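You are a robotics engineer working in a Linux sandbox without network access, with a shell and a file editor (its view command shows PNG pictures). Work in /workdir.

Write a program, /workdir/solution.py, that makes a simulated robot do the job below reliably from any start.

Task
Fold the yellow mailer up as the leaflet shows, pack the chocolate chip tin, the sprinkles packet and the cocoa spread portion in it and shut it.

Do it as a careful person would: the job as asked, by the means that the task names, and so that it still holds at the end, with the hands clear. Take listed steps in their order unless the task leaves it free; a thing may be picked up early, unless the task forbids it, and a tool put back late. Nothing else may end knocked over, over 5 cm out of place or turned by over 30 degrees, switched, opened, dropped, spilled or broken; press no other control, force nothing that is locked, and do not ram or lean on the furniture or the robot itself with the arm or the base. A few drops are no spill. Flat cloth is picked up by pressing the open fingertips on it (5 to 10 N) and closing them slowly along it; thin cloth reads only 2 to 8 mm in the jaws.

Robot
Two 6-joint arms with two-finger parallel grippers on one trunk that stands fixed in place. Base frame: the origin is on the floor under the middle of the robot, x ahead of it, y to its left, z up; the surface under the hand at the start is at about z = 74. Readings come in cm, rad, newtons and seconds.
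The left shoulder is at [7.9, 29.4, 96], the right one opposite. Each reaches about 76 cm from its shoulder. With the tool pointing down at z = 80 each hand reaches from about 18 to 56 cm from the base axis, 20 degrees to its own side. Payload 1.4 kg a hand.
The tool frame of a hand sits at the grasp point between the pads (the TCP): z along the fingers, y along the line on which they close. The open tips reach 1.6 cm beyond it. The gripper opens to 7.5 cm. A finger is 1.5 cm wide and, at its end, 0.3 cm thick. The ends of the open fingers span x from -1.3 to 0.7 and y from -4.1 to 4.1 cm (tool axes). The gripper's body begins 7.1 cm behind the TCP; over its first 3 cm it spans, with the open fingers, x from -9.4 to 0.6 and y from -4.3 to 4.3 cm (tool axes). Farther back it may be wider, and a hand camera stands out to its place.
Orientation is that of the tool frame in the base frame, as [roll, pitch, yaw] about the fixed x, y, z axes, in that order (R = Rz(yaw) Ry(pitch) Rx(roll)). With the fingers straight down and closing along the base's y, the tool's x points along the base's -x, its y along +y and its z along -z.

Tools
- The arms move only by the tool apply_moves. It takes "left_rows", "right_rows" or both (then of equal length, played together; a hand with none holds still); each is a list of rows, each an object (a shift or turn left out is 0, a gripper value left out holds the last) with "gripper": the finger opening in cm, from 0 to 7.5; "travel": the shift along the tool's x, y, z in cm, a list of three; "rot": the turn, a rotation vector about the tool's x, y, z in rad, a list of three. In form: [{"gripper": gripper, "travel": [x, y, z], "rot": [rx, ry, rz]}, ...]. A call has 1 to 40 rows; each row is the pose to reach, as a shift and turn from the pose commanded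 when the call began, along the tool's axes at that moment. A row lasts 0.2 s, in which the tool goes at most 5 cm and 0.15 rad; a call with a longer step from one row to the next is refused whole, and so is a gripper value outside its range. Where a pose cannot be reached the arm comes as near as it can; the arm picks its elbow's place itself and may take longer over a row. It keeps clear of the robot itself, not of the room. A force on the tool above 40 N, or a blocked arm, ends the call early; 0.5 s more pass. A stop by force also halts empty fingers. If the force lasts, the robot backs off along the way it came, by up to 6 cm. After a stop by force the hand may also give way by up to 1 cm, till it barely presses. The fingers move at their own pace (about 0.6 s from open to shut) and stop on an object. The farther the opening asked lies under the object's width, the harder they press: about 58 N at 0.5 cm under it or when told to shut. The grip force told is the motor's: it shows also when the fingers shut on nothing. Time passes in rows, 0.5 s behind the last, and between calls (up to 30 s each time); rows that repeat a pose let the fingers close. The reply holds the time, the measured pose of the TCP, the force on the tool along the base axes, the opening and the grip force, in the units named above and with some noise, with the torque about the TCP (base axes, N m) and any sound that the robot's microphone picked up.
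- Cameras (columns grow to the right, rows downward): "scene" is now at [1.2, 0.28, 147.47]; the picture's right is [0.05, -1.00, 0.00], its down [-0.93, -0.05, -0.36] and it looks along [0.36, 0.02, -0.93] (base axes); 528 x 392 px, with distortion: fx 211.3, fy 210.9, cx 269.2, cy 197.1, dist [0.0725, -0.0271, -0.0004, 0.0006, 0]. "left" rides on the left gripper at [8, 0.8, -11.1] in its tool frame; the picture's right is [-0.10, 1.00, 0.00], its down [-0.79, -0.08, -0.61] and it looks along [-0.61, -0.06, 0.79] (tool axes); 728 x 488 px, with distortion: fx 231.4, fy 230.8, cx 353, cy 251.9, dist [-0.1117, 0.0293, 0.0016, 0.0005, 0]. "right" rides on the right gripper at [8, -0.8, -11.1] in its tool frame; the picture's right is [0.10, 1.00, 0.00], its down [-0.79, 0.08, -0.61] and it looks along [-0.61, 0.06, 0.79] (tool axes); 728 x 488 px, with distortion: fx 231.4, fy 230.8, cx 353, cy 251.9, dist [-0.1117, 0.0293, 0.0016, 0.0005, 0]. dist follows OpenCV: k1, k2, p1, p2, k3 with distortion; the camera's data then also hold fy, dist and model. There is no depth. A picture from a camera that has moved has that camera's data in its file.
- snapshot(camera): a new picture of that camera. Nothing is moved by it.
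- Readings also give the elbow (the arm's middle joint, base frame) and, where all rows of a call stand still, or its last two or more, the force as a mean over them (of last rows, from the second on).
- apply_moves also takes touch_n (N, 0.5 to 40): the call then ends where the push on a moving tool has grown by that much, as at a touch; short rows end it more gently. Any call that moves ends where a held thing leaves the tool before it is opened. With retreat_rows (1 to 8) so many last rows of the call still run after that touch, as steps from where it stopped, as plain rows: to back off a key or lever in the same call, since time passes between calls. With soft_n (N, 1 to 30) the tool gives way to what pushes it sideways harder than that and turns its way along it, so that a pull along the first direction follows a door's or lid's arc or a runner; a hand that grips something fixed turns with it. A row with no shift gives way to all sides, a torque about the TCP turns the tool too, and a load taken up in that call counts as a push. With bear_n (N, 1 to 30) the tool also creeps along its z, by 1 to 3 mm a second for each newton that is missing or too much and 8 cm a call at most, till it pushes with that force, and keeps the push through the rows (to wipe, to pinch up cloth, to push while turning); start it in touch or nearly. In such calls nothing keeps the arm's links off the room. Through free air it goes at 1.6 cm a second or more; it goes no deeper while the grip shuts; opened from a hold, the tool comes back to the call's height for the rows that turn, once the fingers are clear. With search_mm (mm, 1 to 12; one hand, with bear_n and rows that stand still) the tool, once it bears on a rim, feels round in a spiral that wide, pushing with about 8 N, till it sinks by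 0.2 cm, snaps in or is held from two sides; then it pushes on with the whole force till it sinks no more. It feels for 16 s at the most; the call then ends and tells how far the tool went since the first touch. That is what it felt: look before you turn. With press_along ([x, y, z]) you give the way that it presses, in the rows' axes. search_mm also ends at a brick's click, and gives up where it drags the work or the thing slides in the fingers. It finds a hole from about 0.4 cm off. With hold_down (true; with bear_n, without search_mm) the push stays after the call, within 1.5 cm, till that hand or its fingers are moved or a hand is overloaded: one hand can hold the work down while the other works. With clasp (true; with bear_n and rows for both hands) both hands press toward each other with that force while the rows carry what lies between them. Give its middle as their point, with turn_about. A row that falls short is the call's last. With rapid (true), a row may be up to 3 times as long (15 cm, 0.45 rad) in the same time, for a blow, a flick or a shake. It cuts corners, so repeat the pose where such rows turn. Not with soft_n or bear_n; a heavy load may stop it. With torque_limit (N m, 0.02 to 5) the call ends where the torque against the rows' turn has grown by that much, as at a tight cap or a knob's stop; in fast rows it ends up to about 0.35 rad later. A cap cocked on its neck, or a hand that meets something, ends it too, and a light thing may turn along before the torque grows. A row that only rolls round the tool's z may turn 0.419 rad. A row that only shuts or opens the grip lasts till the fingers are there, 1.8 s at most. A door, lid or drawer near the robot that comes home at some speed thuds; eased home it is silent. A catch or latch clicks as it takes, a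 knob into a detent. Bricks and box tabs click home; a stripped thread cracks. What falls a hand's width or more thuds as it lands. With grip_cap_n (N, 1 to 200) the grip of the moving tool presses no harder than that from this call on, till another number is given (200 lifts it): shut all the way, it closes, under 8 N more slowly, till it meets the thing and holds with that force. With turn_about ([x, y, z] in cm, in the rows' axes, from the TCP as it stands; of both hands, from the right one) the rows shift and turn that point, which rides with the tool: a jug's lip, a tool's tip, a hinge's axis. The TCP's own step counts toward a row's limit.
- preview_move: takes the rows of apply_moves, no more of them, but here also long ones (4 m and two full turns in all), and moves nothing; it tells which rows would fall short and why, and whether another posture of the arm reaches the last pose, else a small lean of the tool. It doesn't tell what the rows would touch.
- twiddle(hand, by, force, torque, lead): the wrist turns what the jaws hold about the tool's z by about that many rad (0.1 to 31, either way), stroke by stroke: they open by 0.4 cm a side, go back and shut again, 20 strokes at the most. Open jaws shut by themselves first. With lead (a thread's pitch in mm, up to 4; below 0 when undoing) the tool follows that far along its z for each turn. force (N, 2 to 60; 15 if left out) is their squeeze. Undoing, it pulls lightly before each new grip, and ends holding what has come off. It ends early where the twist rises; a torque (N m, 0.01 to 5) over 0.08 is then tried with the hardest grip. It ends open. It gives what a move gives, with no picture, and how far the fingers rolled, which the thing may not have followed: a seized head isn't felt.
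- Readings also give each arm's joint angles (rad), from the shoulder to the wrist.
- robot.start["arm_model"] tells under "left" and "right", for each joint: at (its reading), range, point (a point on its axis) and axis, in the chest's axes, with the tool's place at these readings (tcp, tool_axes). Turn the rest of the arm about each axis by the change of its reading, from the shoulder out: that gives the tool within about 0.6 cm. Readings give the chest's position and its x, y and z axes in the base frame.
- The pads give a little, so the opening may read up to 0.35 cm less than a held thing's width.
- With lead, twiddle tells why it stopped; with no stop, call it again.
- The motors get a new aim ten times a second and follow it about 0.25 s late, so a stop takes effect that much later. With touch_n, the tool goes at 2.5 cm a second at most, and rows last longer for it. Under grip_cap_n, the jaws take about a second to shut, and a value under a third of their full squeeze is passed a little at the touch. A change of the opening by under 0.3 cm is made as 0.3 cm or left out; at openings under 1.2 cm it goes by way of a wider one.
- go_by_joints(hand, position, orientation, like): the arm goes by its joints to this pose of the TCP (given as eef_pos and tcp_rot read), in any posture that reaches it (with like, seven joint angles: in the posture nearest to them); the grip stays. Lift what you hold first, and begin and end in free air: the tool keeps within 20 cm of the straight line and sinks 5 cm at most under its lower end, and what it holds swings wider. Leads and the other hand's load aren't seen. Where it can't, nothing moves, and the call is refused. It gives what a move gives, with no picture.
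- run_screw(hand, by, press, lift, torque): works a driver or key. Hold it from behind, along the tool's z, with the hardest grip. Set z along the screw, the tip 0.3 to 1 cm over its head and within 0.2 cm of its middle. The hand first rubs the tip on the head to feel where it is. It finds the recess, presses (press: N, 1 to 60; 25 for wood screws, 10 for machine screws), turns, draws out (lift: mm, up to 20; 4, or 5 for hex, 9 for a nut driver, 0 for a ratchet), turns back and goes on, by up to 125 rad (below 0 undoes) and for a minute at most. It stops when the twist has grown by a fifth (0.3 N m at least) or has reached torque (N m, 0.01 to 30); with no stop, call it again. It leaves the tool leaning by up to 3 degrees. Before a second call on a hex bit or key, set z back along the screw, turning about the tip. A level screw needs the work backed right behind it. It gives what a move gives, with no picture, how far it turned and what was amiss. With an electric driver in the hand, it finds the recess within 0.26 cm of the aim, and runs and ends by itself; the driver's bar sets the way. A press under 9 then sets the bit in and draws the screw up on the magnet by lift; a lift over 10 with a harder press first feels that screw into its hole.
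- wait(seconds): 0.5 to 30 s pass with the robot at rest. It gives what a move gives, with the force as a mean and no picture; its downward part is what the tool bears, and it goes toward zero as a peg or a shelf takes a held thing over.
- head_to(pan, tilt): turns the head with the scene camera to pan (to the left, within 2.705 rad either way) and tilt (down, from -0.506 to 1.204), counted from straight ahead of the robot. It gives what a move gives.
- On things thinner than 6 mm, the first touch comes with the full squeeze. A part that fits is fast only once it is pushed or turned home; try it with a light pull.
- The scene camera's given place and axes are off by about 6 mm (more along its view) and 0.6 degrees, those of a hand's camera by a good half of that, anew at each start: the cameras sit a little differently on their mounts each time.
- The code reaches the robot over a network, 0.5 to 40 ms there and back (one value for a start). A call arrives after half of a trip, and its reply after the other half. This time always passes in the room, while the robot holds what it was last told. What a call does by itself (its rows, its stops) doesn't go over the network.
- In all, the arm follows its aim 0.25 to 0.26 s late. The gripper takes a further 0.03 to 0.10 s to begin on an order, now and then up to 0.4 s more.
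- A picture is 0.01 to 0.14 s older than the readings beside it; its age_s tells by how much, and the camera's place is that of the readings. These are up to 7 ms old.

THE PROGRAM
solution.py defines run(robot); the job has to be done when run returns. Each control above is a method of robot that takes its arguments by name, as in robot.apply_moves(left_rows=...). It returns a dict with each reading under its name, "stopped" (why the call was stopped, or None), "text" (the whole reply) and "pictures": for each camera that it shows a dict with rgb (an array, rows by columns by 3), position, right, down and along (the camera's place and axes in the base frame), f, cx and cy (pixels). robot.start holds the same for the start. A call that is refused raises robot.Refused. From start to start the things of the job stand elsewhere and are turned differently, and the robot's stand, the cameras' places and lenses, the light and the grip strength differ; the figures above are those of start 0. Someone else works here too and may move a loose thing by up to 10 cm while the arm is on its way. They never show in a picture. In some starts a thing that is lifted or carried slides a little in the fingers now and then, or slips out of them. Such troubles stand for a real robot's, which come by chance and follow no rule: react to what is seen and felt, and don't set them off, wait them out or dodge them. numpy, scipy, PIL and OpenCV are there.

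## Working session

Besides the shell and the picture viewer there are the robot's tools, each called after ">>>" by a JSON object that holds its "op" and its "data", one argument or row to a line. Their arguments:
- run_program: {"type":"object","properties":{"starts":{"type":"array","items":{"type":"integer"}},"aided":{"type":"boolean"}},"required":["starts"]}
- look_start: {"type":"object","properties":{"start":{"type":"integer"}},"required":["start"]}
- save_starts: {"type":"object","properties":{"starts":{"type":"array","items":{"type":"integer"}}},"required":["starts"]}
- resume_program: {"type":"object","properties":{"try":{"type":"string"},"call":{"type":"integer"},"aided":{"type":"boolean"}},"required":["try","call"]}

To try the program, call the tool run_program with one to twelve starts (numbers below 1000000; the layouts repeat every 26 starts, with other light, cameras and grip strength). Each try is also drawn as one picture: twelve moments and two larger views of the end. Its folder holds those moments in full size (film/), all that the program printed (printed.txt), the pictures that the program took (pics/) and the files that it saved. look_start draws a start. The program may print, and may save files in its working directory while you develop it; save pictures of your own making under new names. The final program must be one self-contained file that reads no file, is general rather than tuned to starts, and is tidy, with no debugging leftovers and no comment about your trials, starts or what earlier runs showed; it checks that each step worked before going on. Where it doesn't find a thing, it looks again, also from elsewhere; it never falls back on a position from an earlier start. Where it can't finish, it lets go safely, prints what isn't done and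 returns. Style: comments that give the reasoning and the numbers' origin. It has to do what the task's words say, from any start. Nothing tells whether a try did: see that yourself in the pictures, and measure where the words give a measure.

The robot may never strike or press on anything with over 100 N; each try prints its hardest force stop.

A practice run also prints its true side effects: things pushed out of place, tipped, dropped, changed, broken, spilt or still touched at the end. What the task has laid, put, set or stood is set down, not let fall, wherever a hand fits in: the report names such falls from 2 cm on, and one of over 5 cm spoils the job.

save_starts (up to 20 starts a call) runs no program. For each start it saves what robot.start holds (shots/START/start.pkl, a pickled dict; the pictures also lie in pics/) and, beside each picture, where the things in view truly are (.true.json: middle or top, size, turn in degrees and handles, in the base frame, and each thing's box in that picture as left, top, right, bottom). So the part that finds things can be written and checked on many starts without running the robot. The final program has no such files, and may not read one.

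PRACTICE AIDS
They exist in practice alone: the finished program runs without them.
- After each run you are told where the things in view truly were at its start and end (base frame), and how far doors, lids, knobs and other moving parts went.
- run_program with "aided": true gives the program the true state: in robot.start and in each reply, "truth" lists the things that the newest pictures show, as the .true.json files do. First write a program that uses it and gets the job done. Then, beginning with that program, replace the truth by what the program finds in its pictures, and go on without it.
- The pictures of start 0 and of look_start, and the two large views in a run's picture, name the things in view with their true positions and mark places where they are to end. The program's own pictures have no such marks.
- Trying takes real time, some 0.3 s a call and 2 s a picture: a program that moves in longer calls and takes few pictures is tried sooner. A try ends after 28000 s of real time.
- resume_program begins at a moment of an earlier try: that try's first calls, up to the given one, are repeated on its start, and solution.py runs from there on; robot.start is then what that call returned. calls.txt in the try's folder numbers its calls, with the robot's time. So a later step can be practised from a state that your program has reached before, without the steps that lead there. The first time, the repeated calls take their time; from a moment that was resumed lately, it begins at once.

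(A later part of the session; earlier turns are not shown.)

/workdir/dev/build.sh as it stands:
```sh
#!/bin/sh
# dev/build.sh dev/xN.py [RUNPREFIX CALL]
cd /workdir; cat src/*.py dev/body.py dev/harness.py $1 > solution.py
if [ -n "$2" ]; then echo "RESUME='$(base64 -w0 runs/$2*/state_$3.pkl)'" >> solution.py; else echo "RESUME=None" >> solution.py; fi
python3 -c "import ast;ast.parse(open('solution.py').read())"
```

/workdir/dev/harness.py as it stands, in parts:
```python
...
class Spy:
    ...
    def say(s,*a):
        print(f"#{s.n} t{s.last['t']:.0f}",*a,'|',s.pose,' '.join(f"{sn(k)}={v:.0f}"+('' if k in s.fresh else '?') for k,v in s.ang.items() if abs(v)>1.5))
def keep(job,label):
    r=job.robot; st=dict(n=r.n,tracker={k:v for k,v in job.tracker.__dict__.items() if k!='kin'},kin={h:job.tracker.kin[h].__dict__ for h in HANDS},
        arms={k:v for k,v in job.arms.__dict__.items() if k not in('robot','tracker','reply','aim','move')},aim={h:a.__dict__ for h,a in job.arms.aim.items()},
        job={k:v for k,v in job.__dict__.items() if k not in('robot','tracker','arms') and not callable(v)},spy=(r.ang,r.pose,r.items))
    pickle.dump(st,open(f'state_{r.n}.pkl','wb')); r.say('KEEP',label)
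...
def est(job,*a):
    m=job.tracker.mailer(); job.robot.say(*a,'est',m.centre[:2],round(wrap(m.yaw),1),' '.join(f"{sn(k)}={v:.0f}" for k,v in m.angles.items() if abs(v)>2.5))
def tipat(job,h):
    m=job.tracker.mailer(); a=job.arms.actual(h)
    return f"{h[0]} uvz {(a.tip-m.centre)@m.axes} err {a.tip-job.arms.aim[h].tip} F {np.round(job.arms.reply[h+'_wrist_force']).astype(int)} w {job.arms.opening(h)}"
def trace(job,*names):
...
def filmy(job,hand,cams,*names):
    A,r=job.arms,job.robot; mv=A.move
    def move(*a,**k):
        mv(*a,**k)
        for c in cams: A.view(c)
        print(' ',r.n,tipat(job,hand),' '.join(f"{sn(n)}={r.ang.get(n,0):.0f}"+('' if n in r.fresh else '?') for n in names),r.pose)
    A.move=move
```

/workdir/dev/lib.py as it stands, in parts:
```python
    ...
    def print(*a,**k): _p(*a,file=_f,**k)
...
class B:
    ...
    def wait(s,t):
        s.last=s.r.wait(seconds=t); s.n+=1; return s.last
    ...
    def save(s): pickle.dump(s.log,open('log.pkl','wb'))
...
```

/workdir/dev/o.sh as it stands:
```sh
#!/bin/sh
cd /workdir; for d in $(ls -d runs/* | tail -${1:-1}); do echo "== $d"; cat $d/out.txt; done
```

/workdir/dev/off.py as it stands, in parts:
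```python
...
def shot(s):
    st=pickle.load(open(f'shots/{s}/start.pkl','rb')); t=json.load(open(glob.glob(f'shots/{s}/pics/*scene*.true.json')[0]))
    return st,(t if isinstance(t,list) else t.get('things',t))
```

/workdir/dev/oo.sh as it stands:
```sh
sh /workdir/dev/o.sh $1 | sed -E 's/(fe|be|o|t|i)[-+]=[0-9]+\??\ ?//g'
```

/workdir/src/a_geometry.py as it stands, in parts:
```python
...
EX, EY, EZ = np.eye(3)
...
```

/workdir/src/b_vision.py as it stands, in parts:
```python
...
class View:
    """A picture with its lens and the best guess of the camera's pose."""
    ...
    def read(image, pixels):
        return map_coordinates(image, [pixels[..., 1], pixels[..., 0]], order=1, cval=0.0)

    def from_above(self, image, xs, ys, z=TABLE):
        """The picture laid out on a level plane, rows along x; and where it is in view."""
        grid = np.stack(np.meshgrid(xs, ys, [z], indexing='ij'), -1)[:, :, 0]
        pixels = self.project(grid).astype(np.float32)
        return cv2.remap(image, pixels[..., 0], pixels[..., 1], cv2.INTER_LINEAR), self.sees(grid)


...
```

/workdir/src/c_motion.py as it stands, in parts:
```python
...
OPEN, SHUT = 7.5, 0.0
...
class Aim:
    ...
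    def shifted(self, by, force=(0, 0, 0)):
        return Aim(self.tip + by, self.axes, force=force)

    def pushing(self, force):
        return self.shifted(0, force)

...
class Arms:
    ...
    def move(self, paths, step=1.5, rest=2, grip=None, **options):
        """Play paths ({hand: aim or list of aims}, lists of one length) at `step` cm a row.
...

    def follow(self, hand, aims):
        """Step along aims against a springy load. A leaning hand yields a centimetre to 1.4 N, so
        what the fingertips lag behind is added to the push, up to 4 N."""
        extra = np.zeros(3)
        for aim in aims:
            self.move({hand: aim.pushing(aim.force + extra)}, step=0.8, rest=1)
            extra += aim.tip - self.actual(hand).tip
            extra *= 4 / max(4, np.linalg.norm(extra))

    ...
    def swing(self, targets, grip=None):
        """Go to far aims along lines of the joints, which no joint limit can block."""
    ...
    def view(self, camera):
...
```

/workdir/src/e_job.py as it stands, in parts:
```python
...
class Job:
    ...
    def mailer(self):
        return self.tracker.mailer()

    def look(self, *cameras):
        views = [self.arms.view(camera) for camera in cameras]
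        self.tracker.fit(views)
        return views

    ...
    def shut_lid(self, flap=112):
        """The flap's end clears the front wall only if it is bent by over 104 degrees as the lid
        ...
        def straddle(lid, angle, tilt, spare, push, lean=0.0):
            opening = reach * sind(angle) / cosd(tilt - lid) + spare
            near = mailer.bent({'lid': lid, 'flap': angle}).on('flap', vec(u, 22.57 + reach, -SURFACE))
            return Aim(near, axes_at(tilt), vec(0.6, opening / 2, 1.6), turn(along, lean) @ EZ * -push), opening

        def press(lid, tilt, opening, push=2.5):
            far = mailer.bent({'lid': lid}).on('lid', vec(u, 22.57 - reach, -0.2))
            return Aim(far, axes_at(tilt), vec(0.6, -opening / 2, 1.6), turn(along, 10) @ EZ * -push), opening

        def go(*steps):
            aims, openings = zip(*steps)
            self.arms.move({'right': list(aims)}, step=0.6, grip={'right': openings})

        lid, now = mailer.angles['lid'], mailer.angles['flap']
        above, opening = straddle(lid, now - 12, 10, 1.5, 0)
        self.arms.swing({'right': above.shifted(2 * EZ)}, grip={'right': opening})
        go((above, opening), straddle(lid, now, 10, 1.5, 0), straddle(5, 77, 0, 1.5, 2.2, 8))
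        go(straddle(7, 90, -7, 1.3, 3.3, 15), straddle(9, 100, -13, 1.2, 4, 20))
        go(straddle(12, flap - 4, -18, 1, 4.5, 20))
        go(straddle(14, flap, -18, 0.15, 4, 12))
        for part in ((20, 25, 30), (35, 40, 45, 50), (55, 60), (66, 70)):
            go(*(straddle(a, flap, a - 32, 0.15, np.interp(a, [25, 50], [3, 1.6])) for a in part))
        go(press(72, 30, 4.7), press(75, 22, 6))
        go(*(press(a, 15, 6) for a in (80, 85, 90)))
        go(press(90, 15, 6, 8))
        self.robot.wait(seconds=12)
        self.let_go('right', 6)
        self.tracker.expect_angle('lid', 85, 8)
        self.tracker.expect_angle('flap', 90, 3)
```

View /workdir/v/a.png

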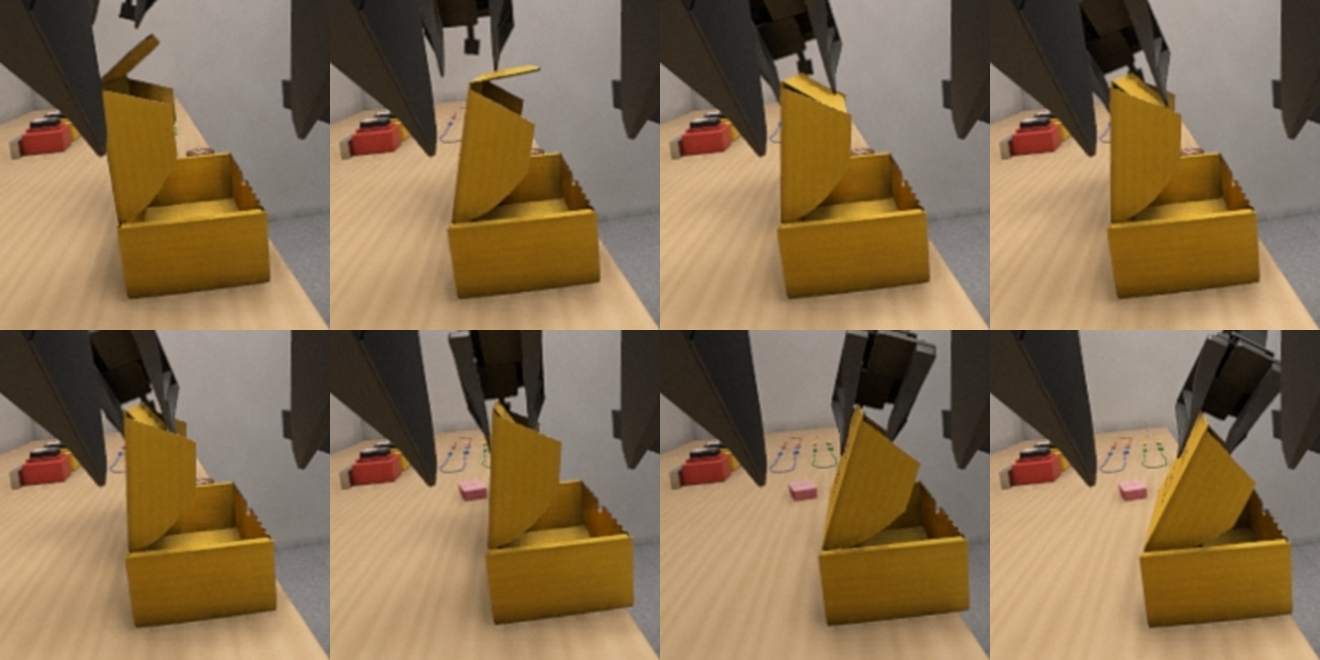

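```bash
cd /workdir && python3 - <<'E'
s=open('src/c_motion.py').read()
s=s.replace('''    def follow(self, hand, aims):''','''    def follow(self, hand, aims, openings=SHUT):''').replace('''        for aim in aims:
            self.move({hand: aim.pushing(aim.force + extra)}, step=0.8, rest=1)''','''        for aim, opening in zip(aims, np.broadcast_to(openings, len(aims))):
            self.move({hand: aim.pushing(aim.force + extra)}, step=0.8, rest=1, grip={hand: opening})''')
open('src/c_motion.py','w').write(s)
s=open('src/e_job.py').read()
i=s.index('        def go(*steps):'); j=s.index("        self.robot.wait(seconds=12)")
s=s[:i]+'''        lid, now = mailer.angles['lid'], mailer.angles['flap']
        above, opening = straddle(lid, now - 12, 10, 1.5, 0)
        self.arms.swing({'right': above.shifted(2 * EZ)}, grip={'right': opening})
        self.arms.follow('right', *zip(
            (above, opening), straddle(lid, now, 10, 1.5, 0), straddle(3, 65, 5, 1.5, 0.8),
            straddle(5, 75, 0, 1.5, 1.4, 8), straddle(6, 85, -5, 1.3, 1.8, 12), straddle(7, 95, -10, 1.2, 2, 15),
            straddle(9, 103, -15, 1, 2.2, 15), straddle(12, flap - 3, -18, 0.8, 2.4, 12),
            *(straddle(a, flap, a - 32, 0.15, np.interp(a, [25, 50], [2.6, 1.6])) for a in range(14, 71, 4)),
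            press(72, 30, 4.7), press(75, 22, 6), *(press(a, 15, 6) for a in (80, 85, 90))))
        self.arms.move({'right': press(90, 15, 6, 8)[0]})
'''+s[j:]
open('src/e_job.py','w').write(s)
s=open('dev/harness.py').read()
s=s.replace("F {np.round(job.arms.reply[h+'_wrist_force']).astype(int)} w","f {job.arms.aim[h].force.round(1)} F {np.round(job.arms.reply[h+'_wrist_force']).astype(int)} w")
open('dev/harness.py','w').write(s)
E
cat > dev/x21.py <<'E'
def trial(job):
    A,T,r=job.arms,job.tracker,job.robot
    filmy(job,'right',['left'],'lid','flap')
    job.shut_lid(); del A.move; r.wait(seconds=30); A.view('scene'); r.say('after'); r.wait(seconds=30); job.look('scene','left'); est(job); keep(job,'shut')
E
sh dev/build.sh dev/x21.py 065 294
```

```text
(no output)
```

>>> {"op": "resume_program", "data": {
  "try": "runs/065_start6",
  "call": 294,
  "aided": true
}}

```text
start 6: the program ran to its end; ended at 736 s after 68 calls; force stops 0; side effects: none; picture: runs/066_start6/film.png
truly, at the start (base frame, cm): yellow mailer middle [46.2, 19.1, 74.1], turned -93.0 degrees; chocolate chip tin middle [41.1, -17.7, 75.1], turned -37.0 degrees; yellow mailer inside top [46.6, 19.1, 74.2], turned -93.0 degrees; sprinkles packet middle [53.4, -8.6, 75.0], turned 103.0 degrees; cocoa spread portion middle [54.7, 49.7, 74.9], turned 1.0 degrees; yellow mailer right front ear middle [37.1, 7.8, 74.1], turned to -0.0 degrees (shut 90.0, open 0.0); yellow mailer left front ear middle [38.5, 31.4, 74.1], turned to -0.0 degrees (shut 90.0, open 0.0); yellow mailer right inner wall middle [45.1, 0.1, 74.1], turned to 0.0 degrees (shut 90.0, open 0.0); yellow mailer right wall top middle [45.3, 3.3, 74.1], turned to 0.0 degrees (shut 90.0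, open 0.0); yellow mailer front wall middle [37.7, 19.6, 74.1], turned to 0.0 degrees (shut 90.0, open 0.0); yellow mailer right outer wall middle [45.5, 6.5, 74.1], turned to -0.0 degrees (shut 90.0, open 0.0); yellow mailer left outer wall middle [47.0, 31.7, 74.1], turned to -0.0 degrees (shut 90.0, open 0.0); yellow mailer left wall top middle [47.1, 34.9, 74.1], turned to 0.0 degrees (shut 90.0, open 0.0); yellow mailer left inner wall middle [47.3, 38.1, 74.1], turned to 0.0 degrees (shut 90.0, open 0.0); yellow mailer left back ear middle [55.3, 30.4, 74.1], turned to 0.0 degrees (shut 90.0, open 0.0); yellow mailer right back ear middle [54.0, 6.8, 74.1], turned to 0.0 degrees (shut 90.0, open 0.0)
truly, at the end (base frame, cm): chocolate chip tin middle [38.0, -24.7, 75.1], turned -66.0 degrees; sprinkles packet middle [48.1, -27.7, 75.0], turned -169.0 degrees; cocoa spread portion middle [54.7, 49.7, 74.9], turned 1.0 degrees; yellow mailer lid middle [41.7, 2.6, 79.9], turned to 90.9 degrees (shut 90.0, open 0.0); yellow mailer front wall middle [36.1, 3.0, 77.1], turned to 89.2 degrees (shut 90.0, open 0.0); yellow mailer tuck flap middle [36.3, 3.0, 77.0], turned to 88.7 degrees (shut 90.0, open 0.0); yellow mailer right wall top middle [41.0, -6.7, 80.1], turned to 93.2 degrees (shut 90.0, open 0.0); yellow mailer right lid wing middle [41.0, -5.9, 77.6], turned to 94.4 degrees (shut 90.0, open 0.0); yellow mailer right front ear middle [37.9, -6.5, 77.0], turned to 89.5 degrees (shut 90.0, open 0.0); yellow mailer right inner wall middle [41.1, -6.5, 77.1], turned to 86.6 degrees (shut 90.0, open 0.0); yellow mailer right outer wall middle [41.0, -7.0, 77.1], turned to 89.6 degrees (shut 90.0, open 0.0); yellow mailer left wall top middle [42.4, 12.0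, 80.1], turned to 84.4 degrees (shut 90.0, open 0.0); yellow mailer back wall middle [47.2, 2.2, 77.1], turned to 91.2 degrees (shut 90.0, open 0.0); yellow mailer left inner wall middle [42.4, 11.7, 77.2], turned to 94.9 degrees (shut 90.0, open 0.0); yellow mailer left outer wall middle [42.4, 12.2, 77.1], turned to 89.6 degrees (shut 90.0, open 0.0)
truly, parts that move: yellow mailer right front ear turns from 90 (shut) to 0 (open) degrees: -0 at the start, -0 to 89.5 on the way, 89.5 at the end; yellow mailer left front ear turns from 90 (shut) to 0 (open) degrees: -0 at the start, -0 to -0 on the way, -0 at the end; yellow mailer right inner wall turns from 90 (shut) to 0 (open) degrees: 0 at the start, 0 to 86.7 on the way, 86.6 at the end; yellow mailer right wall top turns from 90 (shut) to 0 (open) degrees: 0 at the start, 0 to 93.3 on the way, 93.2 at the end; yellow mailer front wall turns from 90 (shut) to 0 (open) degrees: 0 at the start, 0 to 90 on the way, 89.2 at the end; yellow mailer right outer wall turns from 90 (shut) to 0 (open) degrees: -0 at the start, -0 to 89.6 on the way, 89.6 at the end; yellow mailer left outer wall turns from 90 (shut) to 0 (open) degrees: -0 at the start, -0 to 89.6 on the way, 89.6 at the end; yellow mailer left wall top turns from 90 (shut) to 0 (open) degrees: 0 at the start, 0 to 84.4 on the way, 84.4 at the end
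```

```bash
cd /workdir && sh dev/oo.sh | grep -v moved | sed -E 's/uvz \[[^]]*\] //'
```

```text
== runs/066_start6
  296 r err [ 0.01  0.1  -0.09] f [0. 0. 0.] F [-3 -1 -1] w 3.99 lid=-1 flap=54 ([42.1, 2.8, 74.1], -93.0, 0)
  298 r err [-0.25  0.18 -0.28] f [0. 0. 0.] F [ 2 -1  1] w 3.99 lid=-1 flap=55 ([42.1, 2.8, 74.1], -93.0, 0)
  300 r err [ 0.04  0.18 -0.03] f [ 0.3 -0.2  0.3] F [2 0 1] w 4.39 lid=1 flap=56 ([42.1, 2.8, 74.1], -93.0, 0)
  302 r err [ 0.21  0.03 -0.16] f [ 0.2 -0.4 -0.5] F [-2 -1  0] w 4.69 lid=6 flap=62 ([42.1, 2.8, 74.1], -93.0, 0)
  304 r err [ 0.34 -0.31 -0.09] f [ 0.2 -0.4 -0.9] F [-4 -1  1] w 5.02 lid=9 flap=70 ([42.1, 2.8, 74.1], -93.0, 0)
  306 r err [0.13 0.   0.18] f [ 0.  -0.1 -1.2] F [-4  0  1] w 5.02 lid=11 flap=77 ([42.1, 2.8, 74.1], -93.0, 0)
  308 r err [-0.25  0.02  0.04] f [ 0.  -0.1 -1.5] F [-4 -1  1] w 5.02 lid=9 flap=94 ([42.1, 2.8, 74.1], -93.0, 0)
  310 r err [-0.06 -0.05  0.01] f [ 0.3 -0.1 -1.8] F [-4 -1  1] w 4.72 lid=9 flap=105 ([42.1, 2.8, 74.1], -93.0, 0)
  312 r err [-0.1  -0.04  0.02] f [ 0.3 -0.1 -2. ] F [-3  0  2] w 4.72 lid=12 flap=110 ([42.1, 2.8, 74.1], -93.0, 0)
  314 r err [ 0.1   0.08 -0.09] f [-0.1 -0.  -2.3] F [2 0 2] w 3.96 lid=9 flap=122 ([41.7, 2.8, 74.1], -93.0, 0)
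  316 r err [ 0.    0.13 -0.15] f [-0.2 -0.1 -2.2] F [5 1 3] w 3.96 lid=13 flap=122 ([41.7, 2.8, 74.1], -93.0, 0)
  318 r err [ 0.07  0.08 -0.1 ] f [-0.2 -0.2 -2.1] F [4 1 3] w 3.96 lid=17 flap=122 ([41.7, 2.8, 74.1], -93.0, 0)
  320 r err [-0.05 -0.03 -0.12] f [-0.2 -0.3 -1.9] F [4 1 2] w 3.96 lid=21 flap=122 ([41.6, 2.7, 74.1], -93.0, 0)
  322 r err [-0.02 -0.05  0.01] f [-0.2 -0.3 -1.6] F [5 2 2] w 3.96 lid=25 flap=122 ([41.5, 2.6, 74.1], -93.0, 0)
  324 r err [-0.07 -0.05  0.01] f [-0.2 -0.2 -1.5] F [1 0 1] w 3.96 lid=29 flap=122 ([41.5, 2.6, 74.1], -94.0, 0)
  326 r err [-0.   -0.06  0.05] f [-0.1 -0.2 -1.3] F [2 0 2] w 3.96 lid=32 flap=122 ([41.5, 2.6, 74.1], -94.0, 0)
  328 r err [ 0.09 -0.07  0.18] f [-0.1 -0.1 -1.2] F [2 0 2] w 3.96 lid=36 flap=122 ([41.5, 2.6, 74.1], -94.0, 0)
  330 r err [-0.05 -0.01  0.11] f [-0.2 -0.1 -1.2] F [4 1 2] w 3.99 lid=41 flap=122 ([41.5, 2.6, 74.1], -94.0, 0)
  332 r err [-0.02 -0.05  0.05] f [-0.1 -0.  -1.2] F [1 1 1] w 3.99 lid=45 flap=122 ([41.5, 2.6, 74.1], -94.0, 0)
  334 r err [ 0.02 -0.02  0.14] f [-0.1  0.  -1.2] F [2 1 1] w 3.99 lid=49 flap=122 ([41.5, 2.6, 74.1], -94.0, 0)
  336 r err [-0.1  -0.03  0.14] f [-0.1  0.  -1.4] F [1 1 2] w 3.99 lid=53 flap=122 ([41.5, 2.6, 74.1], -94.0, 0)
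  338 r err [-0.36  0.07 -0.26] f [-0.   0.1 -1.5] F [1 0 2] w 3.99 lid=62 flap=119 ([41.5, 2.6, 74.1], -94.0, 0)
  340 r err [-0.28 -0.05 -0.26] f [ 0.3 -0.  -1.2] F [1 0 2] w 3.99 lid=66 flap=119 ([41.5, 2.6, 74.1], -94.0, 0)
  342 r err [-0.2  -0.03 -0.17] f [ 0.6  0.  -1. ] F [0 0 2] w 3.96 lid=69 flap=119 ([41.6, 2.6, 74.1], -94.0, 0)
  344 r err [ 0.36 -0.12  0.25] f [ 1.2  0.1 -1.7] F [-1  0  0] w 4.69 lid=68 flap=105 ([42.1, 2.6, 74.1], -94.0, 0)
  346 r err [ 0.94 -0.13  0.58] f [ 0.9  0.2 -1.9] F [-1  0  0] w 6.01 lid=65 flap=104 ([42.1, 2.6, 74.1], -93.0, 0)
  348 r err [-0.12 -0.23 -0.44] f [-0.1  0.3 -2.5] F [-2 -2  2] w 6.01 lid=82 flap=97 ([41.7, 2.6, 74.1], -94.0, 0)
  350 r err [-0.   -0.14 -0.29] f [ 0.   0.5 -2.1] F [0 0 2] w 6.01 lid=86 flap=94 ([41.7, 2.6, 74.1], -94.0, 0)
  352 r err [-0.09  0.11 -0.1 ] f [ 0.   0.7 -1.8] F [0 0 3] w 6.01 lid=89 flap=91 ([41.7, 2.6, 74.1], -94.0, 0)
  354 r err [ 0.36 -0.42 -0.36] f [ 1.4 -0.1 -7.9] F [0 0 8] w 6.01 lid=91 flap=89 ([41.7, 2.6, 74.1], -94.0, 0)
  357 r err [-0.08 -0.01 -0.02] f [0. 0. 0.] F [ 0  0 -2] w 6.01 lid=91 flap=89 ([41.7, 2.6, 74.1], -94.0, 0)
#359 t706 after | ([41.7, 2.6, 74.1], -94.0, 0) front=89 back=91 w-=90 lid=91 w+=94 flap=89
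#362 t736 est [42.09  2.56] -93.1 front=89 back=90 lid=82 flap=84 w+=92 w-=91 | ([41.7, 2.6, 74.1], -94.0, 0) front=89 back=91 w-=90 lid=91 w+=94 flap=89
#362 t736 KEEP shut | ([41.7, 2.6, 74.1], -94.0, 0) front=89 back=91 w-=90 lid=91 w+=94 flap=89
#362 t736 end | ([41.7, 2.6, 74.1], -94.0, 0) front=89 back=91 w-=90 lid=91 w+=94 flap=89
```

```bash
cd /workdir
cp -r src /tmp/src_066; cat src/b_vision.py; cat dev/off.py
```

```text
# ---------------------------------------------------------------- pictures
class View:
    """A picture with its lens and the best guess of the camera's pose."""

    def __init__(self, camera, picture, joints=None):
        self.camera, self.joints, self.rgb = camera, joints, picture['rgb']
        self.told = (np.array(picture['position'], float),
                     np.array([picture['right'], picture['down'], picture['along']]).T)
        self.eye, self.axes = self.told
        self.focal = vec(picture['f'], picture.get('fy', picture['f']))
        self.middle = vec(picture['cx'], picture['cy'])
        self.dist = np.array(picture.get('dist', [0] * 5), float)
        self.size = self.rgb.shape[1::-1]
        smooth = cv2.GaussianBlur(self.rgb.astype(np.float32), (0, 0), 0.7)
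        red, green, blue = smooth.transpose(2, 0, 1)
        self.light = smooth.max(2)
        # The card reads 0.6 to 0.9 in any light, the wooden top 0.15 to 0.35, grey things 0.
        self.yellow = (np.minimum(red, 1.15 * green) - blue) / (red + 10)

    def project(self, points):
        local = (np.asarray(points, float) - self.eye) @ self.axes
        xy = local[..., :2] / np.maximum(local[..., 2:], 0.05)
        x, y = xy[..., 0], xy[..., 1]
        k1, k2, p1, p2, k3 = self.dist
        r = np.minimum(x * x + y * y, 4.5)      # the lens model holds only inside the picture
        radial = 1 + k1 * r + k2 * r * r + k3 * r ** 3
        bent = np.stack([x * radial + 2 * p1 * x * y + p2 * (r + 2 * x * x),
                         y * radial + p1 * (r + 2 * y * y) + 2 * p2 * x * y], -1)
        return bent * self.focal + self.middle

    def sees(self, points, border=2):
        pixels = self.project(points)
        ahead = (points - self.eye) @ self.axes[:, 2] > 3
        return ahead & ((pixels >= border) & (pixels < np.array(self.size) - border)).all(-1)

    @staticmethod
    def read(image, pixels):
        return map_coordinates(image, [pixels[..., 1], pixels[..., 0]], order=1, cval=0.0)

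    def from_above(self, image, xs, ys, z=TABLE):
        """The picture laid out on a level plane, rows along x; and where it is in view."""
        grid = np.stack(np.meshgrid(xs, ys, [z], indexing='ij'), -1)[:, :, 0]
        pixels = self.project(grid).astype(np.float32)
        return cv2.remap(image, pixels[..., 0], pixels[..., 1], cv2.INTER_LINEAR), self.sees(grid)


def sample_edges():
    """Points every 0.5 cm along the panels' edges, as (panel, point, direction)."""
    owners, points, ways = [], [], []
    for i, (name, panel) in enumerate(PANELS.items()):
        for corner, side in zip(panel.corners, panel.sides):
            length = np.linalg.norm(side)
            if length < 1:
                continue
            for t in np.linspace(0.3, length - 0.3, int(2 * length)) / length:
                point = corner + t * side
                if name == 'front' and abs(point[0]) < 1.5 and point[1] < -11:
                    continue        # the thumb notch
                owners.append(i)
                points.append(point)
                ways.append(side / length)
    return np.array(owners), np.array(points), np.array(ways)


EDGE_OWNER, EDGE_POINT, EDGE_WAY = sample_edges()
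MOVES = np.array([[hinge in lineage(name) for hinge in HINGES] for name in PANELS])
DARK = 75       # brightness under which a pixel is taken for a gripper, which may hide anything


class Tracker:
    """One Kalman filter over the mailer's pose, its crease angles, and the errors of the cameras
    and arms. Fitting the mailer's edges in a hand picture thus also tells where that hand truly is.
    """
    POSE, ANGLES, HEAD = slice(0, 6), slice(6, 22), slice(22, 28)
    SIZE = 76
    # Links give way under load, in rad per N m (fitted to pictures of a pressing hand).
    FLEX = vec(0.65, 0.65, 0.65, 5.7, 5.7, 5.7) / 1000
    MIDDLE = vec(40, 0, TABLE)

    def __init__(self, start):
        self.kin = {hand: Kinematics(start, hand) for hand in HANDS}
        self.x, spread = np.zeros(self.SIZE), np.zeros(self.SIZE)
        self.x[2] = TABLE + CARD / 2
        spread[self.POSE], spread[self.ANGLES] = [3, 3, 0.03, 0.002, 0.002, 0.1], 0.002
        spread[self.HEAD] = [0.6, 0.6, 1.0] + [0.01] * 3
        self.parts, self.lens, self.last_joints = {}, {}, {}
        for hand, first in zip(HANDS, (28, 52)):
            # Joint zeros, the arm's foot, the camera's mount, and the rest, which varies with posture.
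            part = {key: slice(first + 6 * i, first + 6 * i + 6)
                    for i, key in enumerate(('joints', 'foot', 'mount', 'local'))}
            spread[part['joints']] = np.radians([1, 1, 1.5, 2.5, 2, 2.5])
            spread[part['foot']] = [0.8] * 3 + [0.01] * 3
            spread[part['mount']] = [0.3] * 3 + [0.006] * 3
            spread[part['local']] = [0.15] * 3 + [0.005] * 3
            self.parts[hand] = part
            p = np.array(start[hand + '_eef_pos'])
            rot = Rotation.from_euler('xyz', start[hand + '_tcp_rot']).as_matrix()
            eye, axes = View(hand, start['pictures'][hand]).told
            self.lens[hand] = ((eye - p) @ rot, rot.T @ axes)
        self.spread = spread
        self.cov = np.diag(spread ** 2)
        # The fingertips are known to be only some millimetres off over the table.
        for hand, side in zip(HANDS, (1, -1)):
            kin = self.kin[hand]
            q, _ = kin.solve(vec(42, 10 * side, 80), np.diag([-1.0, 1, -1]))
            self.update(self.tool(hand, q)[2][:3], kin.pose(q)[0] - self.tool(hand, q)[0], 0.4)

    def update(self, jac, error, sigma):
        gain = self.cov @ jac.T @ np.linalg.inv(jac @ self.cov @ jac.T + sigma ** 2 * np.eye(len(jac)))
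        self.x = self.x + gain @ error
        self.cov = self.cov - gain @ jac @ self.cov

    def assume(self, index, value, sigma):
        self.x[index] = value
        self.cov[index, :] = self.cov[:, index] = 0
        self.cov[index, index] = sigma ** 2

    def expect_pose(self, centre, yaw, shift, swing):
        for index, value, sigma in ((0, centre[0], shift), (1, centre[1], shift),
                                    (5, np.radians(yaw), np.radians(swing))):
            self.assume(index, value, sigma)

    def expect_angle(self, name, angle, sigma):
        self.assume(6 + HINGES.index(name), np.radians(angle), np.radians(sigma))

    def loosen(self, shift, swing, bend=0.0):
        """The mailer has been touched and may have moved by about this much."""
        self.cov[[0, 1, 5], [0, 1, 5]] += vec(shift, shift, np.radians(swing)) ** 2
        self.cov[range(6, 22), range(6, 22)] += np.radians(bend) ** 2

    def doubt(self, name):
        index = 6 + HINGES.index(name)
        return np.degrees(np.sqrt(self.cov[index, index]))

    def mailer(self):
        x = self.x
        return Mailer(x[:3].copy(), rotv(vec(x[3], x[4], 0)) @ rotv(vec(0, 0, x[5])),
                      dict(zip(HINGES, np.degrees(x[self.ANGLES]))))

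    def sag(self, hand, q, force):
        """How far the links bend under the gripper's weight (10 N) and its push on the world."""
        p, rot, points, axes = self.kin[hand].chain(q)
        moments = np.cross(p - 8 * rot[:, 2] - points, -10 * EZ) - np.cross(p - points, force)
        return self.FLEX * (moments * axes).sum(1) / 100

    def tool(self, hand, q, force=np.zeros(3)):
        """The true TCP and tool axes at these readings, and how they shift and turn with the state."""
        part = self.parts[hand]
        foot, local = self.x[part['foot']], self.x[part['local']]
        p, rot, jac = self.kin[hand].jacobian(q + self.x[part['joints']] + self.sag(hand, q, force))
        twist = np.zeros((6, self.SIZE))
        twist[:, part['joints']] = jac
        twist[:, part['foot']] = twist[:, part['local']] = np.eye(6)
        twist[:3, part['foot'].start + 3:part['foot'].stop] = np.cross(np.eye(3), p - self.MIDDLE).T
        return (p + foot[:3] + np.cross(foot[3:], p - self.MIDDLE) + local[:3],
                rotv(foot[3:] + local[3:]) @ rot, twist)

    def joints_for(self, hand, p, rot, force=np.zeros(3)):
        """The readings at which the tool truly has this pose, and the room to the joints' limits."""
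        part = self.parts[hand]
        foot, local = self.x[part['foot']], self.x[part['local']]
        q, room = self.kin[hand].solve(p - foot[:3] - np.cross(foot[3:], p - self.MIDDLE) - local[:3],
                                       rotv(-foot[3:] - local[3:]) @ rot)
        return q - self.x[part['joints']] - self.sag(hand, q, force), room

    def place(self, view):
        """Give a view its best pose; returns how that shifts and turns with the state."""
        if view.camera == 'scene':
            eye, axes = view.told
            error, twist = self.x[self.HEAD], np.zeros((6, self.SIZE))
            view.eye, view.axes = eye + axes @ error[:3], axes @ rotv(error[3:])
            twist[:, self.HEAD] = np.kron(np.eye(2), axes)
            return twist
        p, rot, twist = self.tool(view.camera, *view.joints)
        (eye, axes), mount = self.lens[view.camera], self.parts[view.camera]['mount']
        view.eye = p + rot @ (eye + self.x[mount][:3])
        view.axes = rot @ rotv(self.x[mount][3:]) @ axes
        twist[:3] += np.cross(twist[3:].T, view.eye - p).T
        twist[:, mount] = np.kron(np.eye(2), rot)
        return twist

    def new_posture(self, hand, q):
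        """The posture's own error is forgotten over about a radian of joint travel."""
        keep = np.exp(-np.linalg.norm(q - self.last_joints.get(hand, q)))
        self.last_joints[hand], part = q, self.parts[hand]['local']
        self.x[part] *= keep
        self.cov[part, :] *= keep
        self.cov[:, part] *= keep
        self.cov[part, part] += np.diag((1 - keep ** 2) * self.spread[part] ** 2)

    def find_fingertips(self, view, opening):
        """The fingertips ride with the camera, so their place in the picture shows its mount."""
        hand, found = view.camera, 0
        for side in (1, -1):
            twist = self.place(view)
            p, rot, tool_twist = self.tool(hand, *view.joints)
            tip = p + rot @ vec(0.6, side * (opening / 2 + 0.2), 1.6)
            pixel = view.project(tip)
            x, y = np.round(pixel).astype(int) - 18
            patch = cv2.resize(view.light[y:y + 36, x:x + 36], None, fx=4, fy=4)
            bright, dark = np.median(patch[:16]), np.percentile(patch[100:], 10)
            _, labels = cv2.connectedComponents((patch < (bright + dark) / 2).astype(np.uint8))
            rows, columns = np.nonzero(labels == np.bincount(labels[-1])[1:].argmax() + 1
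                                       if labels[-1].any() else labels < 0)
            if bright < dark + 70 or not len(rows) or not 8 < rows.min() < 120:
                continue
            if np.ptp(columns[rows < rows.min() + 16]) > 44:
                continue        # something dark lies right behind the tip
            seen = vec(columns[rows < rows.min() + 8].mean() + 0.5, rows.min()) / 4 - 0.5 + (x, y)
            slope = (view.project(tip + 0.01 * np.eye(3)) - pixel).T / 0.01
            motion = (tool_twist[:3] + np.cross(tool_twist[3:].T, tip - p).T
                      - twist[:3] - np.cross(twist[3:].T, tip - view.eye).T)
            self.update(slope @ motion, seen - pixel, 0.7)
            found += 1
        return found == 2

    def edge_errors(self, view, mailer, cov, widest):
        """How far the picture's card edges lie from the model's, in pixels across the edge."""
        twist = self.place(view)
        rots = np.array([mailer.frames[name][1] for name in PANELS])[EDGE_OWNER]
        origins = np.array([mailer.frames[name][0] for name in PANELS])[EDGE_OWNER]
        points = origins + np.einsum('nij,nj->ni', rots, EDGE_POINT)
        keep = np.nonzero(view.sees(points))[0]
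        points, rots, owner = points[keep], rots[keep], EDGE_OWNER[keep]
        ways = np.einsum('nij,nj->ni', rots, EDGE_WAY[keep])
        across = unit(np.cross(ways, points - view.eye))
        across *= np.sign((across * np.cross(ways, rots[:, :, 2])).sum(1))[:, None]
        pixel_size = np.linalg.norm(points - view.eye, axis=1) / view.focal[0]
        step = across * pixel_size[:, None]
        inside, _ = mailer.trace(view.eye, points - 1.5 * step)
        outside = np.maximum(mailer.trace(view.eye, points + 1.5 * step)[0],
                             mailer.trace(view.eye, points + 4 * step)[0])
        keep = (inside == owner) & (outside < 0)
        points, rots, owner, ways, step, pixel_size = (
            a[keep] for a in (points, rots, owner, ways, step, pixel_size))

        pixels = view.project(points)
        slope = np.stack([view.project(points + 0.01 * e) - pixels for e in np.eye(3)], -1) / 0.01
        along = np.einsum('nij,nj->ni', slope, ways)
        normal = unit(along[:, ::-1] * [-1, 1])
        normal *= np.sign(np.einsum('ni,nij,nj->n', normal, slope, step))[:, None]
        pull = np.einsum('ni,nij->nj', normal, slope)
        jac = -np.c_[pull, np.cross(points - view.eye, pull)] @ twist
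        jac[:, self.POSE] = np.c_[pull, np.cross(points - mailer.centre, pull)]
        for i, name in enumerate(HINGES):
            panel = PANELS[name]
            lever = np.cross(points - mailer.on(name, panel.crease), pull)
            jac[:, 6 + i] = MOVES[owner, i] * (lever @ (mailer.frames[name][1] @ panel.axis))

        reach = np.clip(2.5 * np.sqrt(((jac @ cov) * jac).sum(1)) + 2, 3, widest)
        offsets = np.arange(-widest - 2, widest + 2.1, 0.5)
        line = pixels[:, None] + offsets[:, None] * normal[:, None]
        yellow, light = view.read(view.yellow, line), view.read(view.light, line)
        drop = yellow[:, :-4] - yellow[:, 4:]
        lit = light[:, 8:] > DARK
        drop = drop[:, 2:-2] * (lit & (yellow[:, :-8] > 0.45) & (yellow[:, 8:] < 0.5))
        offsets = offsets[4:-4]
        score = drop * np.exp(-(offsets / reach[:, None]) ** 2) * (abs(offsets) <= reach[:, None])
        best, each = np.clip(score.argmax(1), 1, len(offsets) - 2), np.arange(len(points))
        before, peak, after = (drop[each, best + k] for k in (-1, 0, 1))
        error = offsets[best] + 0.5 * np.clip(
            0.5 * (before - after) / np.minimum(before - 2 * peak + after, -1e-6), -1, 1)
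        error -= CARD / 2 * abs((pull * rots[:, :, 2]).sum(1))
        good = (peak > 0.1) & (score.max(1) > 0)
        # Half a pixel of noise and half a millimetre of model error.
        sigma = np.hypot(0.5, 0.05 / pixel_size)
        return jac[good], error[good], sigma[good], reach[good], owner[good]

    def fit(self, views):
        """Fit the state to the card's edges, searching ever closer to them."""
        prior, knowledge, cov = self.x.copy(), np.linalg.inv(self.cov), self.cov
        for share, widest in ((1, 36), (0.4, 24), (0.15, 16), (0.05, 10), (0.01, 6), (0, 4), (0, 4)):
            mailer = self.mailer()
            found = [self.edge_errors(view, mailer, share * self.cov + cov * (share < 1), widest)
                     for view in views]
            jac, error, sigma, reach, owner = (np.concatenate(a) for a in zip(*found))
            step, scale = np.zeros(self.SIZE), np.maximum(sigma, reach / 4)
            for _ in range(8):
                # Neighbouring points err alike, so about five count as one.
                weight = 0.2 / (scale ** 2 + (error - jac @ step) ** 2)
                info = knowledge + (jac.T * weight) @ jac
                step = np.linalg.solve(info, jac.T @ (weight * error) + knowledge @ (prior - self.x))
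            self.x, cov = self.x + step, np.linalg.inv(info)
        self.cov = (cov + cov.T) / 2
        for view in views:
            self.place(view)
        return int((abs(error - jac @ step) < 2 * scale).sum())


def card_evidence(view):
    """+1 where the picture is yellow, -1 where it is something else, 0 where it is dark."""
    return np.clip((view.yellow - 0.45) * 10, -1.0 * (view.light > DARK), 1)


def search_flat_blank(view):
    """Centre, yaw and match (1: all yellow) of the flat blank, by trying every place and turn."""
    cell = 0.5
    xs, ys = np.arange(-10, 115, cell), np.arange(-75, 75, cell)
    evidence, seen = view.from_above(card_evidence(view).astype(np.float32), xs, ys)
    evidence, half, best = evidence * seen, int(30 / cell), (-1, None, None)
    for yaw in range(-180, 180, 4):
        shape = np.zeros((2 * half + 1, 2 * half + 1), np.float32)
        for panel in PANELS.values():
            corners = (panel.corners @ turn(EZ, yaw).T)[:, 1::-1] / cell + half
            cv2.fillConvexPoly(shape, np.round(corners * 16).astype(np.int32), 1, shift=4)
        match = cv2.matchTemplate(evidence, shape, cv2.TM_CCORR) / shape.sum()
        i, j = np.unravel_index(match.argmax(), match.shape)
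        if match[i, j] > best[0]:
            best = (match[i, j], vec(xs[i + half], ys[j + half]), yaw)
    return best


def find_table_edge(view):
    """The near edge as (x at y = 0, slope): the line where dim floor gives way to bright wood."""
    xs, ys = np.arange(15, 52, 0.2), np.arange(-40, 40.1, 1.0)
    colour, seen = view.from_above(view.rgb.astype(np.float32), xs, ys)
    light, warm = colour.max(2), colour[..., 0] - colour[..., 2]
    rise = np.clip(light[6:] - light[:-6], 0, 120) * (warm[6:] > 12) * (warm[6:] < 110) * seen[:-6]
    rise = cv2.blur(rise.astype(np.float32), (1, 3))
    best = (0, None, None)
    for slope in np.arange(-0.15, 0.151, 0.005):
        rows = np.arange(len(rise))[:, None] + slope * ys / 0.2
        score = map_coordinates(rise, [rows, np.indices(rows.shape)[1]], order=1).mean(1)
        if score.max() > best[0]:
            best = (score.max(), xs[score.argmax() + 3], slope)
    return best[1:] if best[0] > 20 else None
import pickle,glob,json
for f in ('a_geometry','b_vision'): exec(open(f'src/{f}.py').read())
np.set_printoptions(precision=2,suppress=True,linewidth=200)
def shot(s):
    st=pickle.load(open(f'shots/{s}/start.pkl','rb')); t=json.load(open(glob.glob(f'shots/{s}/pics/*scene*.true.json')[0]))
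    return st,(t if isinstance(t,list) else t.get('things',t))
```

```bash
cd /workdir && cat > /tmp/t2.py <<'E'
import json,glob
for s in range(26):
    d={}
    for f in glob.glob(f'shots/{s}/pics/*.true.json'):
        j=json.load(open(f)); j=j if isinstance(j,list) else j.get('things',j)
        for t in j:
            if 'centre' in t or 'middle' in t: d[t['name']]=t
    def p(n):
        t=d.get(n)
        if not t: return '-'
        c=t.get('centre') or t.get('middle'); return f"{c[0]:.0f},{c[1]:.0f}/{t['yaw']:.0f}"
    print(s,*[p(n) for n in('yellow mailer','chocolate chip tin','sprinkles packet','cocoa spread portion')])
print(d['sprinkles packet'],d['cocoa spread portion'],list(d))
E
python3 /tmp/t2.py
```

```text
0 48,10/-168 39,-18/157 64,-23/111 53,41/156
1 51,5/4 41,-24/-114 59,-29/90 33,36/59
2 42,-4/-89 38,-34/-120 56,-26/-97 39,35/151
3 47,5/-162 40,-23/-3 68,-21/122 44,29/-69
4 43,2/-93 49,-20/-142 42,-30/30 40,35/-142
5 45,-12/-130 40,-37/-74 47,-47/29 57,28/-4
6 46,19/-93 41,-18/-37 53,-9/103 55,50/1
7 45,14/-119 36,-18/15 33,-10/59 44,37/9
8 39,11/-107 45,-18/-42 64,-25/116 43,41/-165
9 54,5/39 65,-13/2 48,-22/-26 62,30/-148
10 39,-6/-126 63,-35/-177 50,-41/71 43,20/152
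11 45,17/-149 45,-16/58 36,-6/112 45,42/153
12 43,13/-99 36,-16/55 46,-22/-143 44,45/34
13 48,-6/22 39,-34/-176 61,-26/64 37,42/164
14 41,7/-93 47,-21/-16 64,-26/45 66,34/125
15 37,1/-66 47,-28/85 57,-20/140 56,27/-164
16 42,21/95 43,-26/-81 32,-20/-63 37,50/142
17 43,-14/-95 68,-26/170 57,-28/41 46,23/175
18 54,12/111 40,-13/73 49,-13/9 39,40/-144
19 49,8/84 48,-49/-152 43,-27/70 45,40/-53
20 48,-21/-28 45,-37/171 41,-46/-56 38,11/-58
21 57,15/120 51,-30/113 66,-20/-24 50,45/11
22 46,-6/-72 41,-35/-147 52,-34/-54 56,24/121
23 49,9/161 47,-37/169 57,-26/5 49,41/46
24 45,12/69 44,-27/114 57,-4/176 42,39/-86
25 47,-7/-121 48,-47/67 46,-35/145 49,25/15
{'name': 'sprinkles packet', 'centre': [46.3, -35.1, 75.0], 'size': [4.0, 6.5, 2.0], 'yaw': 145.0, 'tilt': 0, 'foot_top_z': [74.0, 76.0], 'box': [154, 271, 192, 299]} {'name': 'cocoa spread portion', 'centre': [48.6, 24.7, 74.9], 'size': [4.2, 5.6, 1.8], 'yaw': 15.0, 'tilt': 0, 'foot_top_z': [74.0, 75.8], 'box': [457, 245, 491, 274]} ['yellow mailer', 'chocolate chip tin', 'sprinkles packet', 'cocoa spread portion', 'yellow mailer front wall', 'yellow mailer right front ear', 'yellow mailer left front ear', 'yellow mailer right outer wall', 'yellow mailer left outer wall', 'yellow mailer right wall top', 'yellow mailer left wall top', 'yellow mailer right inner wall', 'yellow mailer left inner wall', 'yellow mailer back wall', 'yellow mailer right back ear']
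```

```bash
cd /workdir && cat > /tmp/t3.py <<'E'
exec(open('dev/off.py').read())
from PIL import Image
ims=[]
for s in (0,9,14,16,19,30):
    st,t=shot(s); v=View('scene',st['pictures']['scene'])
    im,seen=v.from_above(v.rgb,np.arange(85,18,-.2),np.arange(65,-65,-.2),75.5); ims.append(im)
Image.fromarray(np.vstack([np.hstack(ims[i:i+2]) for i in(0,2,4)])).save('v/a.png')
# crops of items in all cameras
rows=[]
for name in('chocolate chip tin','sprinkles packet','cocoa spread portion'):
  for cams in(('scene',),('left','right')):
    row=[]
    for s in range(40):
        st=pickle.load(open(f'shots/{s}/start.pkl','rb'))
        for c in cams:
            t=json.load(open(glob.glob(f'shots/{s}/pics/*{c}*.true.json')[0])); t=t if isinstance(t,list) else t['things']
            for x in t:
                if x['name']==name and len(row)<13 and s%3!=1:
                    v=View(c,st['pictures'][c]); cx,cy,cz=x['centre']
                    row.append(v.from_above(v.rgb,cx+np.arange(7,-7,-.14)[:100],cy+np.arange(7,-7,-.14)[:100],x['foot_top_z'][1])[0])
    row+=[row[0]*0]*(13-len(row)); rows.append(np.hstack(row))
Image.fromarray(np.vstack(rows)).save('v/b.png')
E
python3 /tmp/t3.py
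```

```text
(no output)
```

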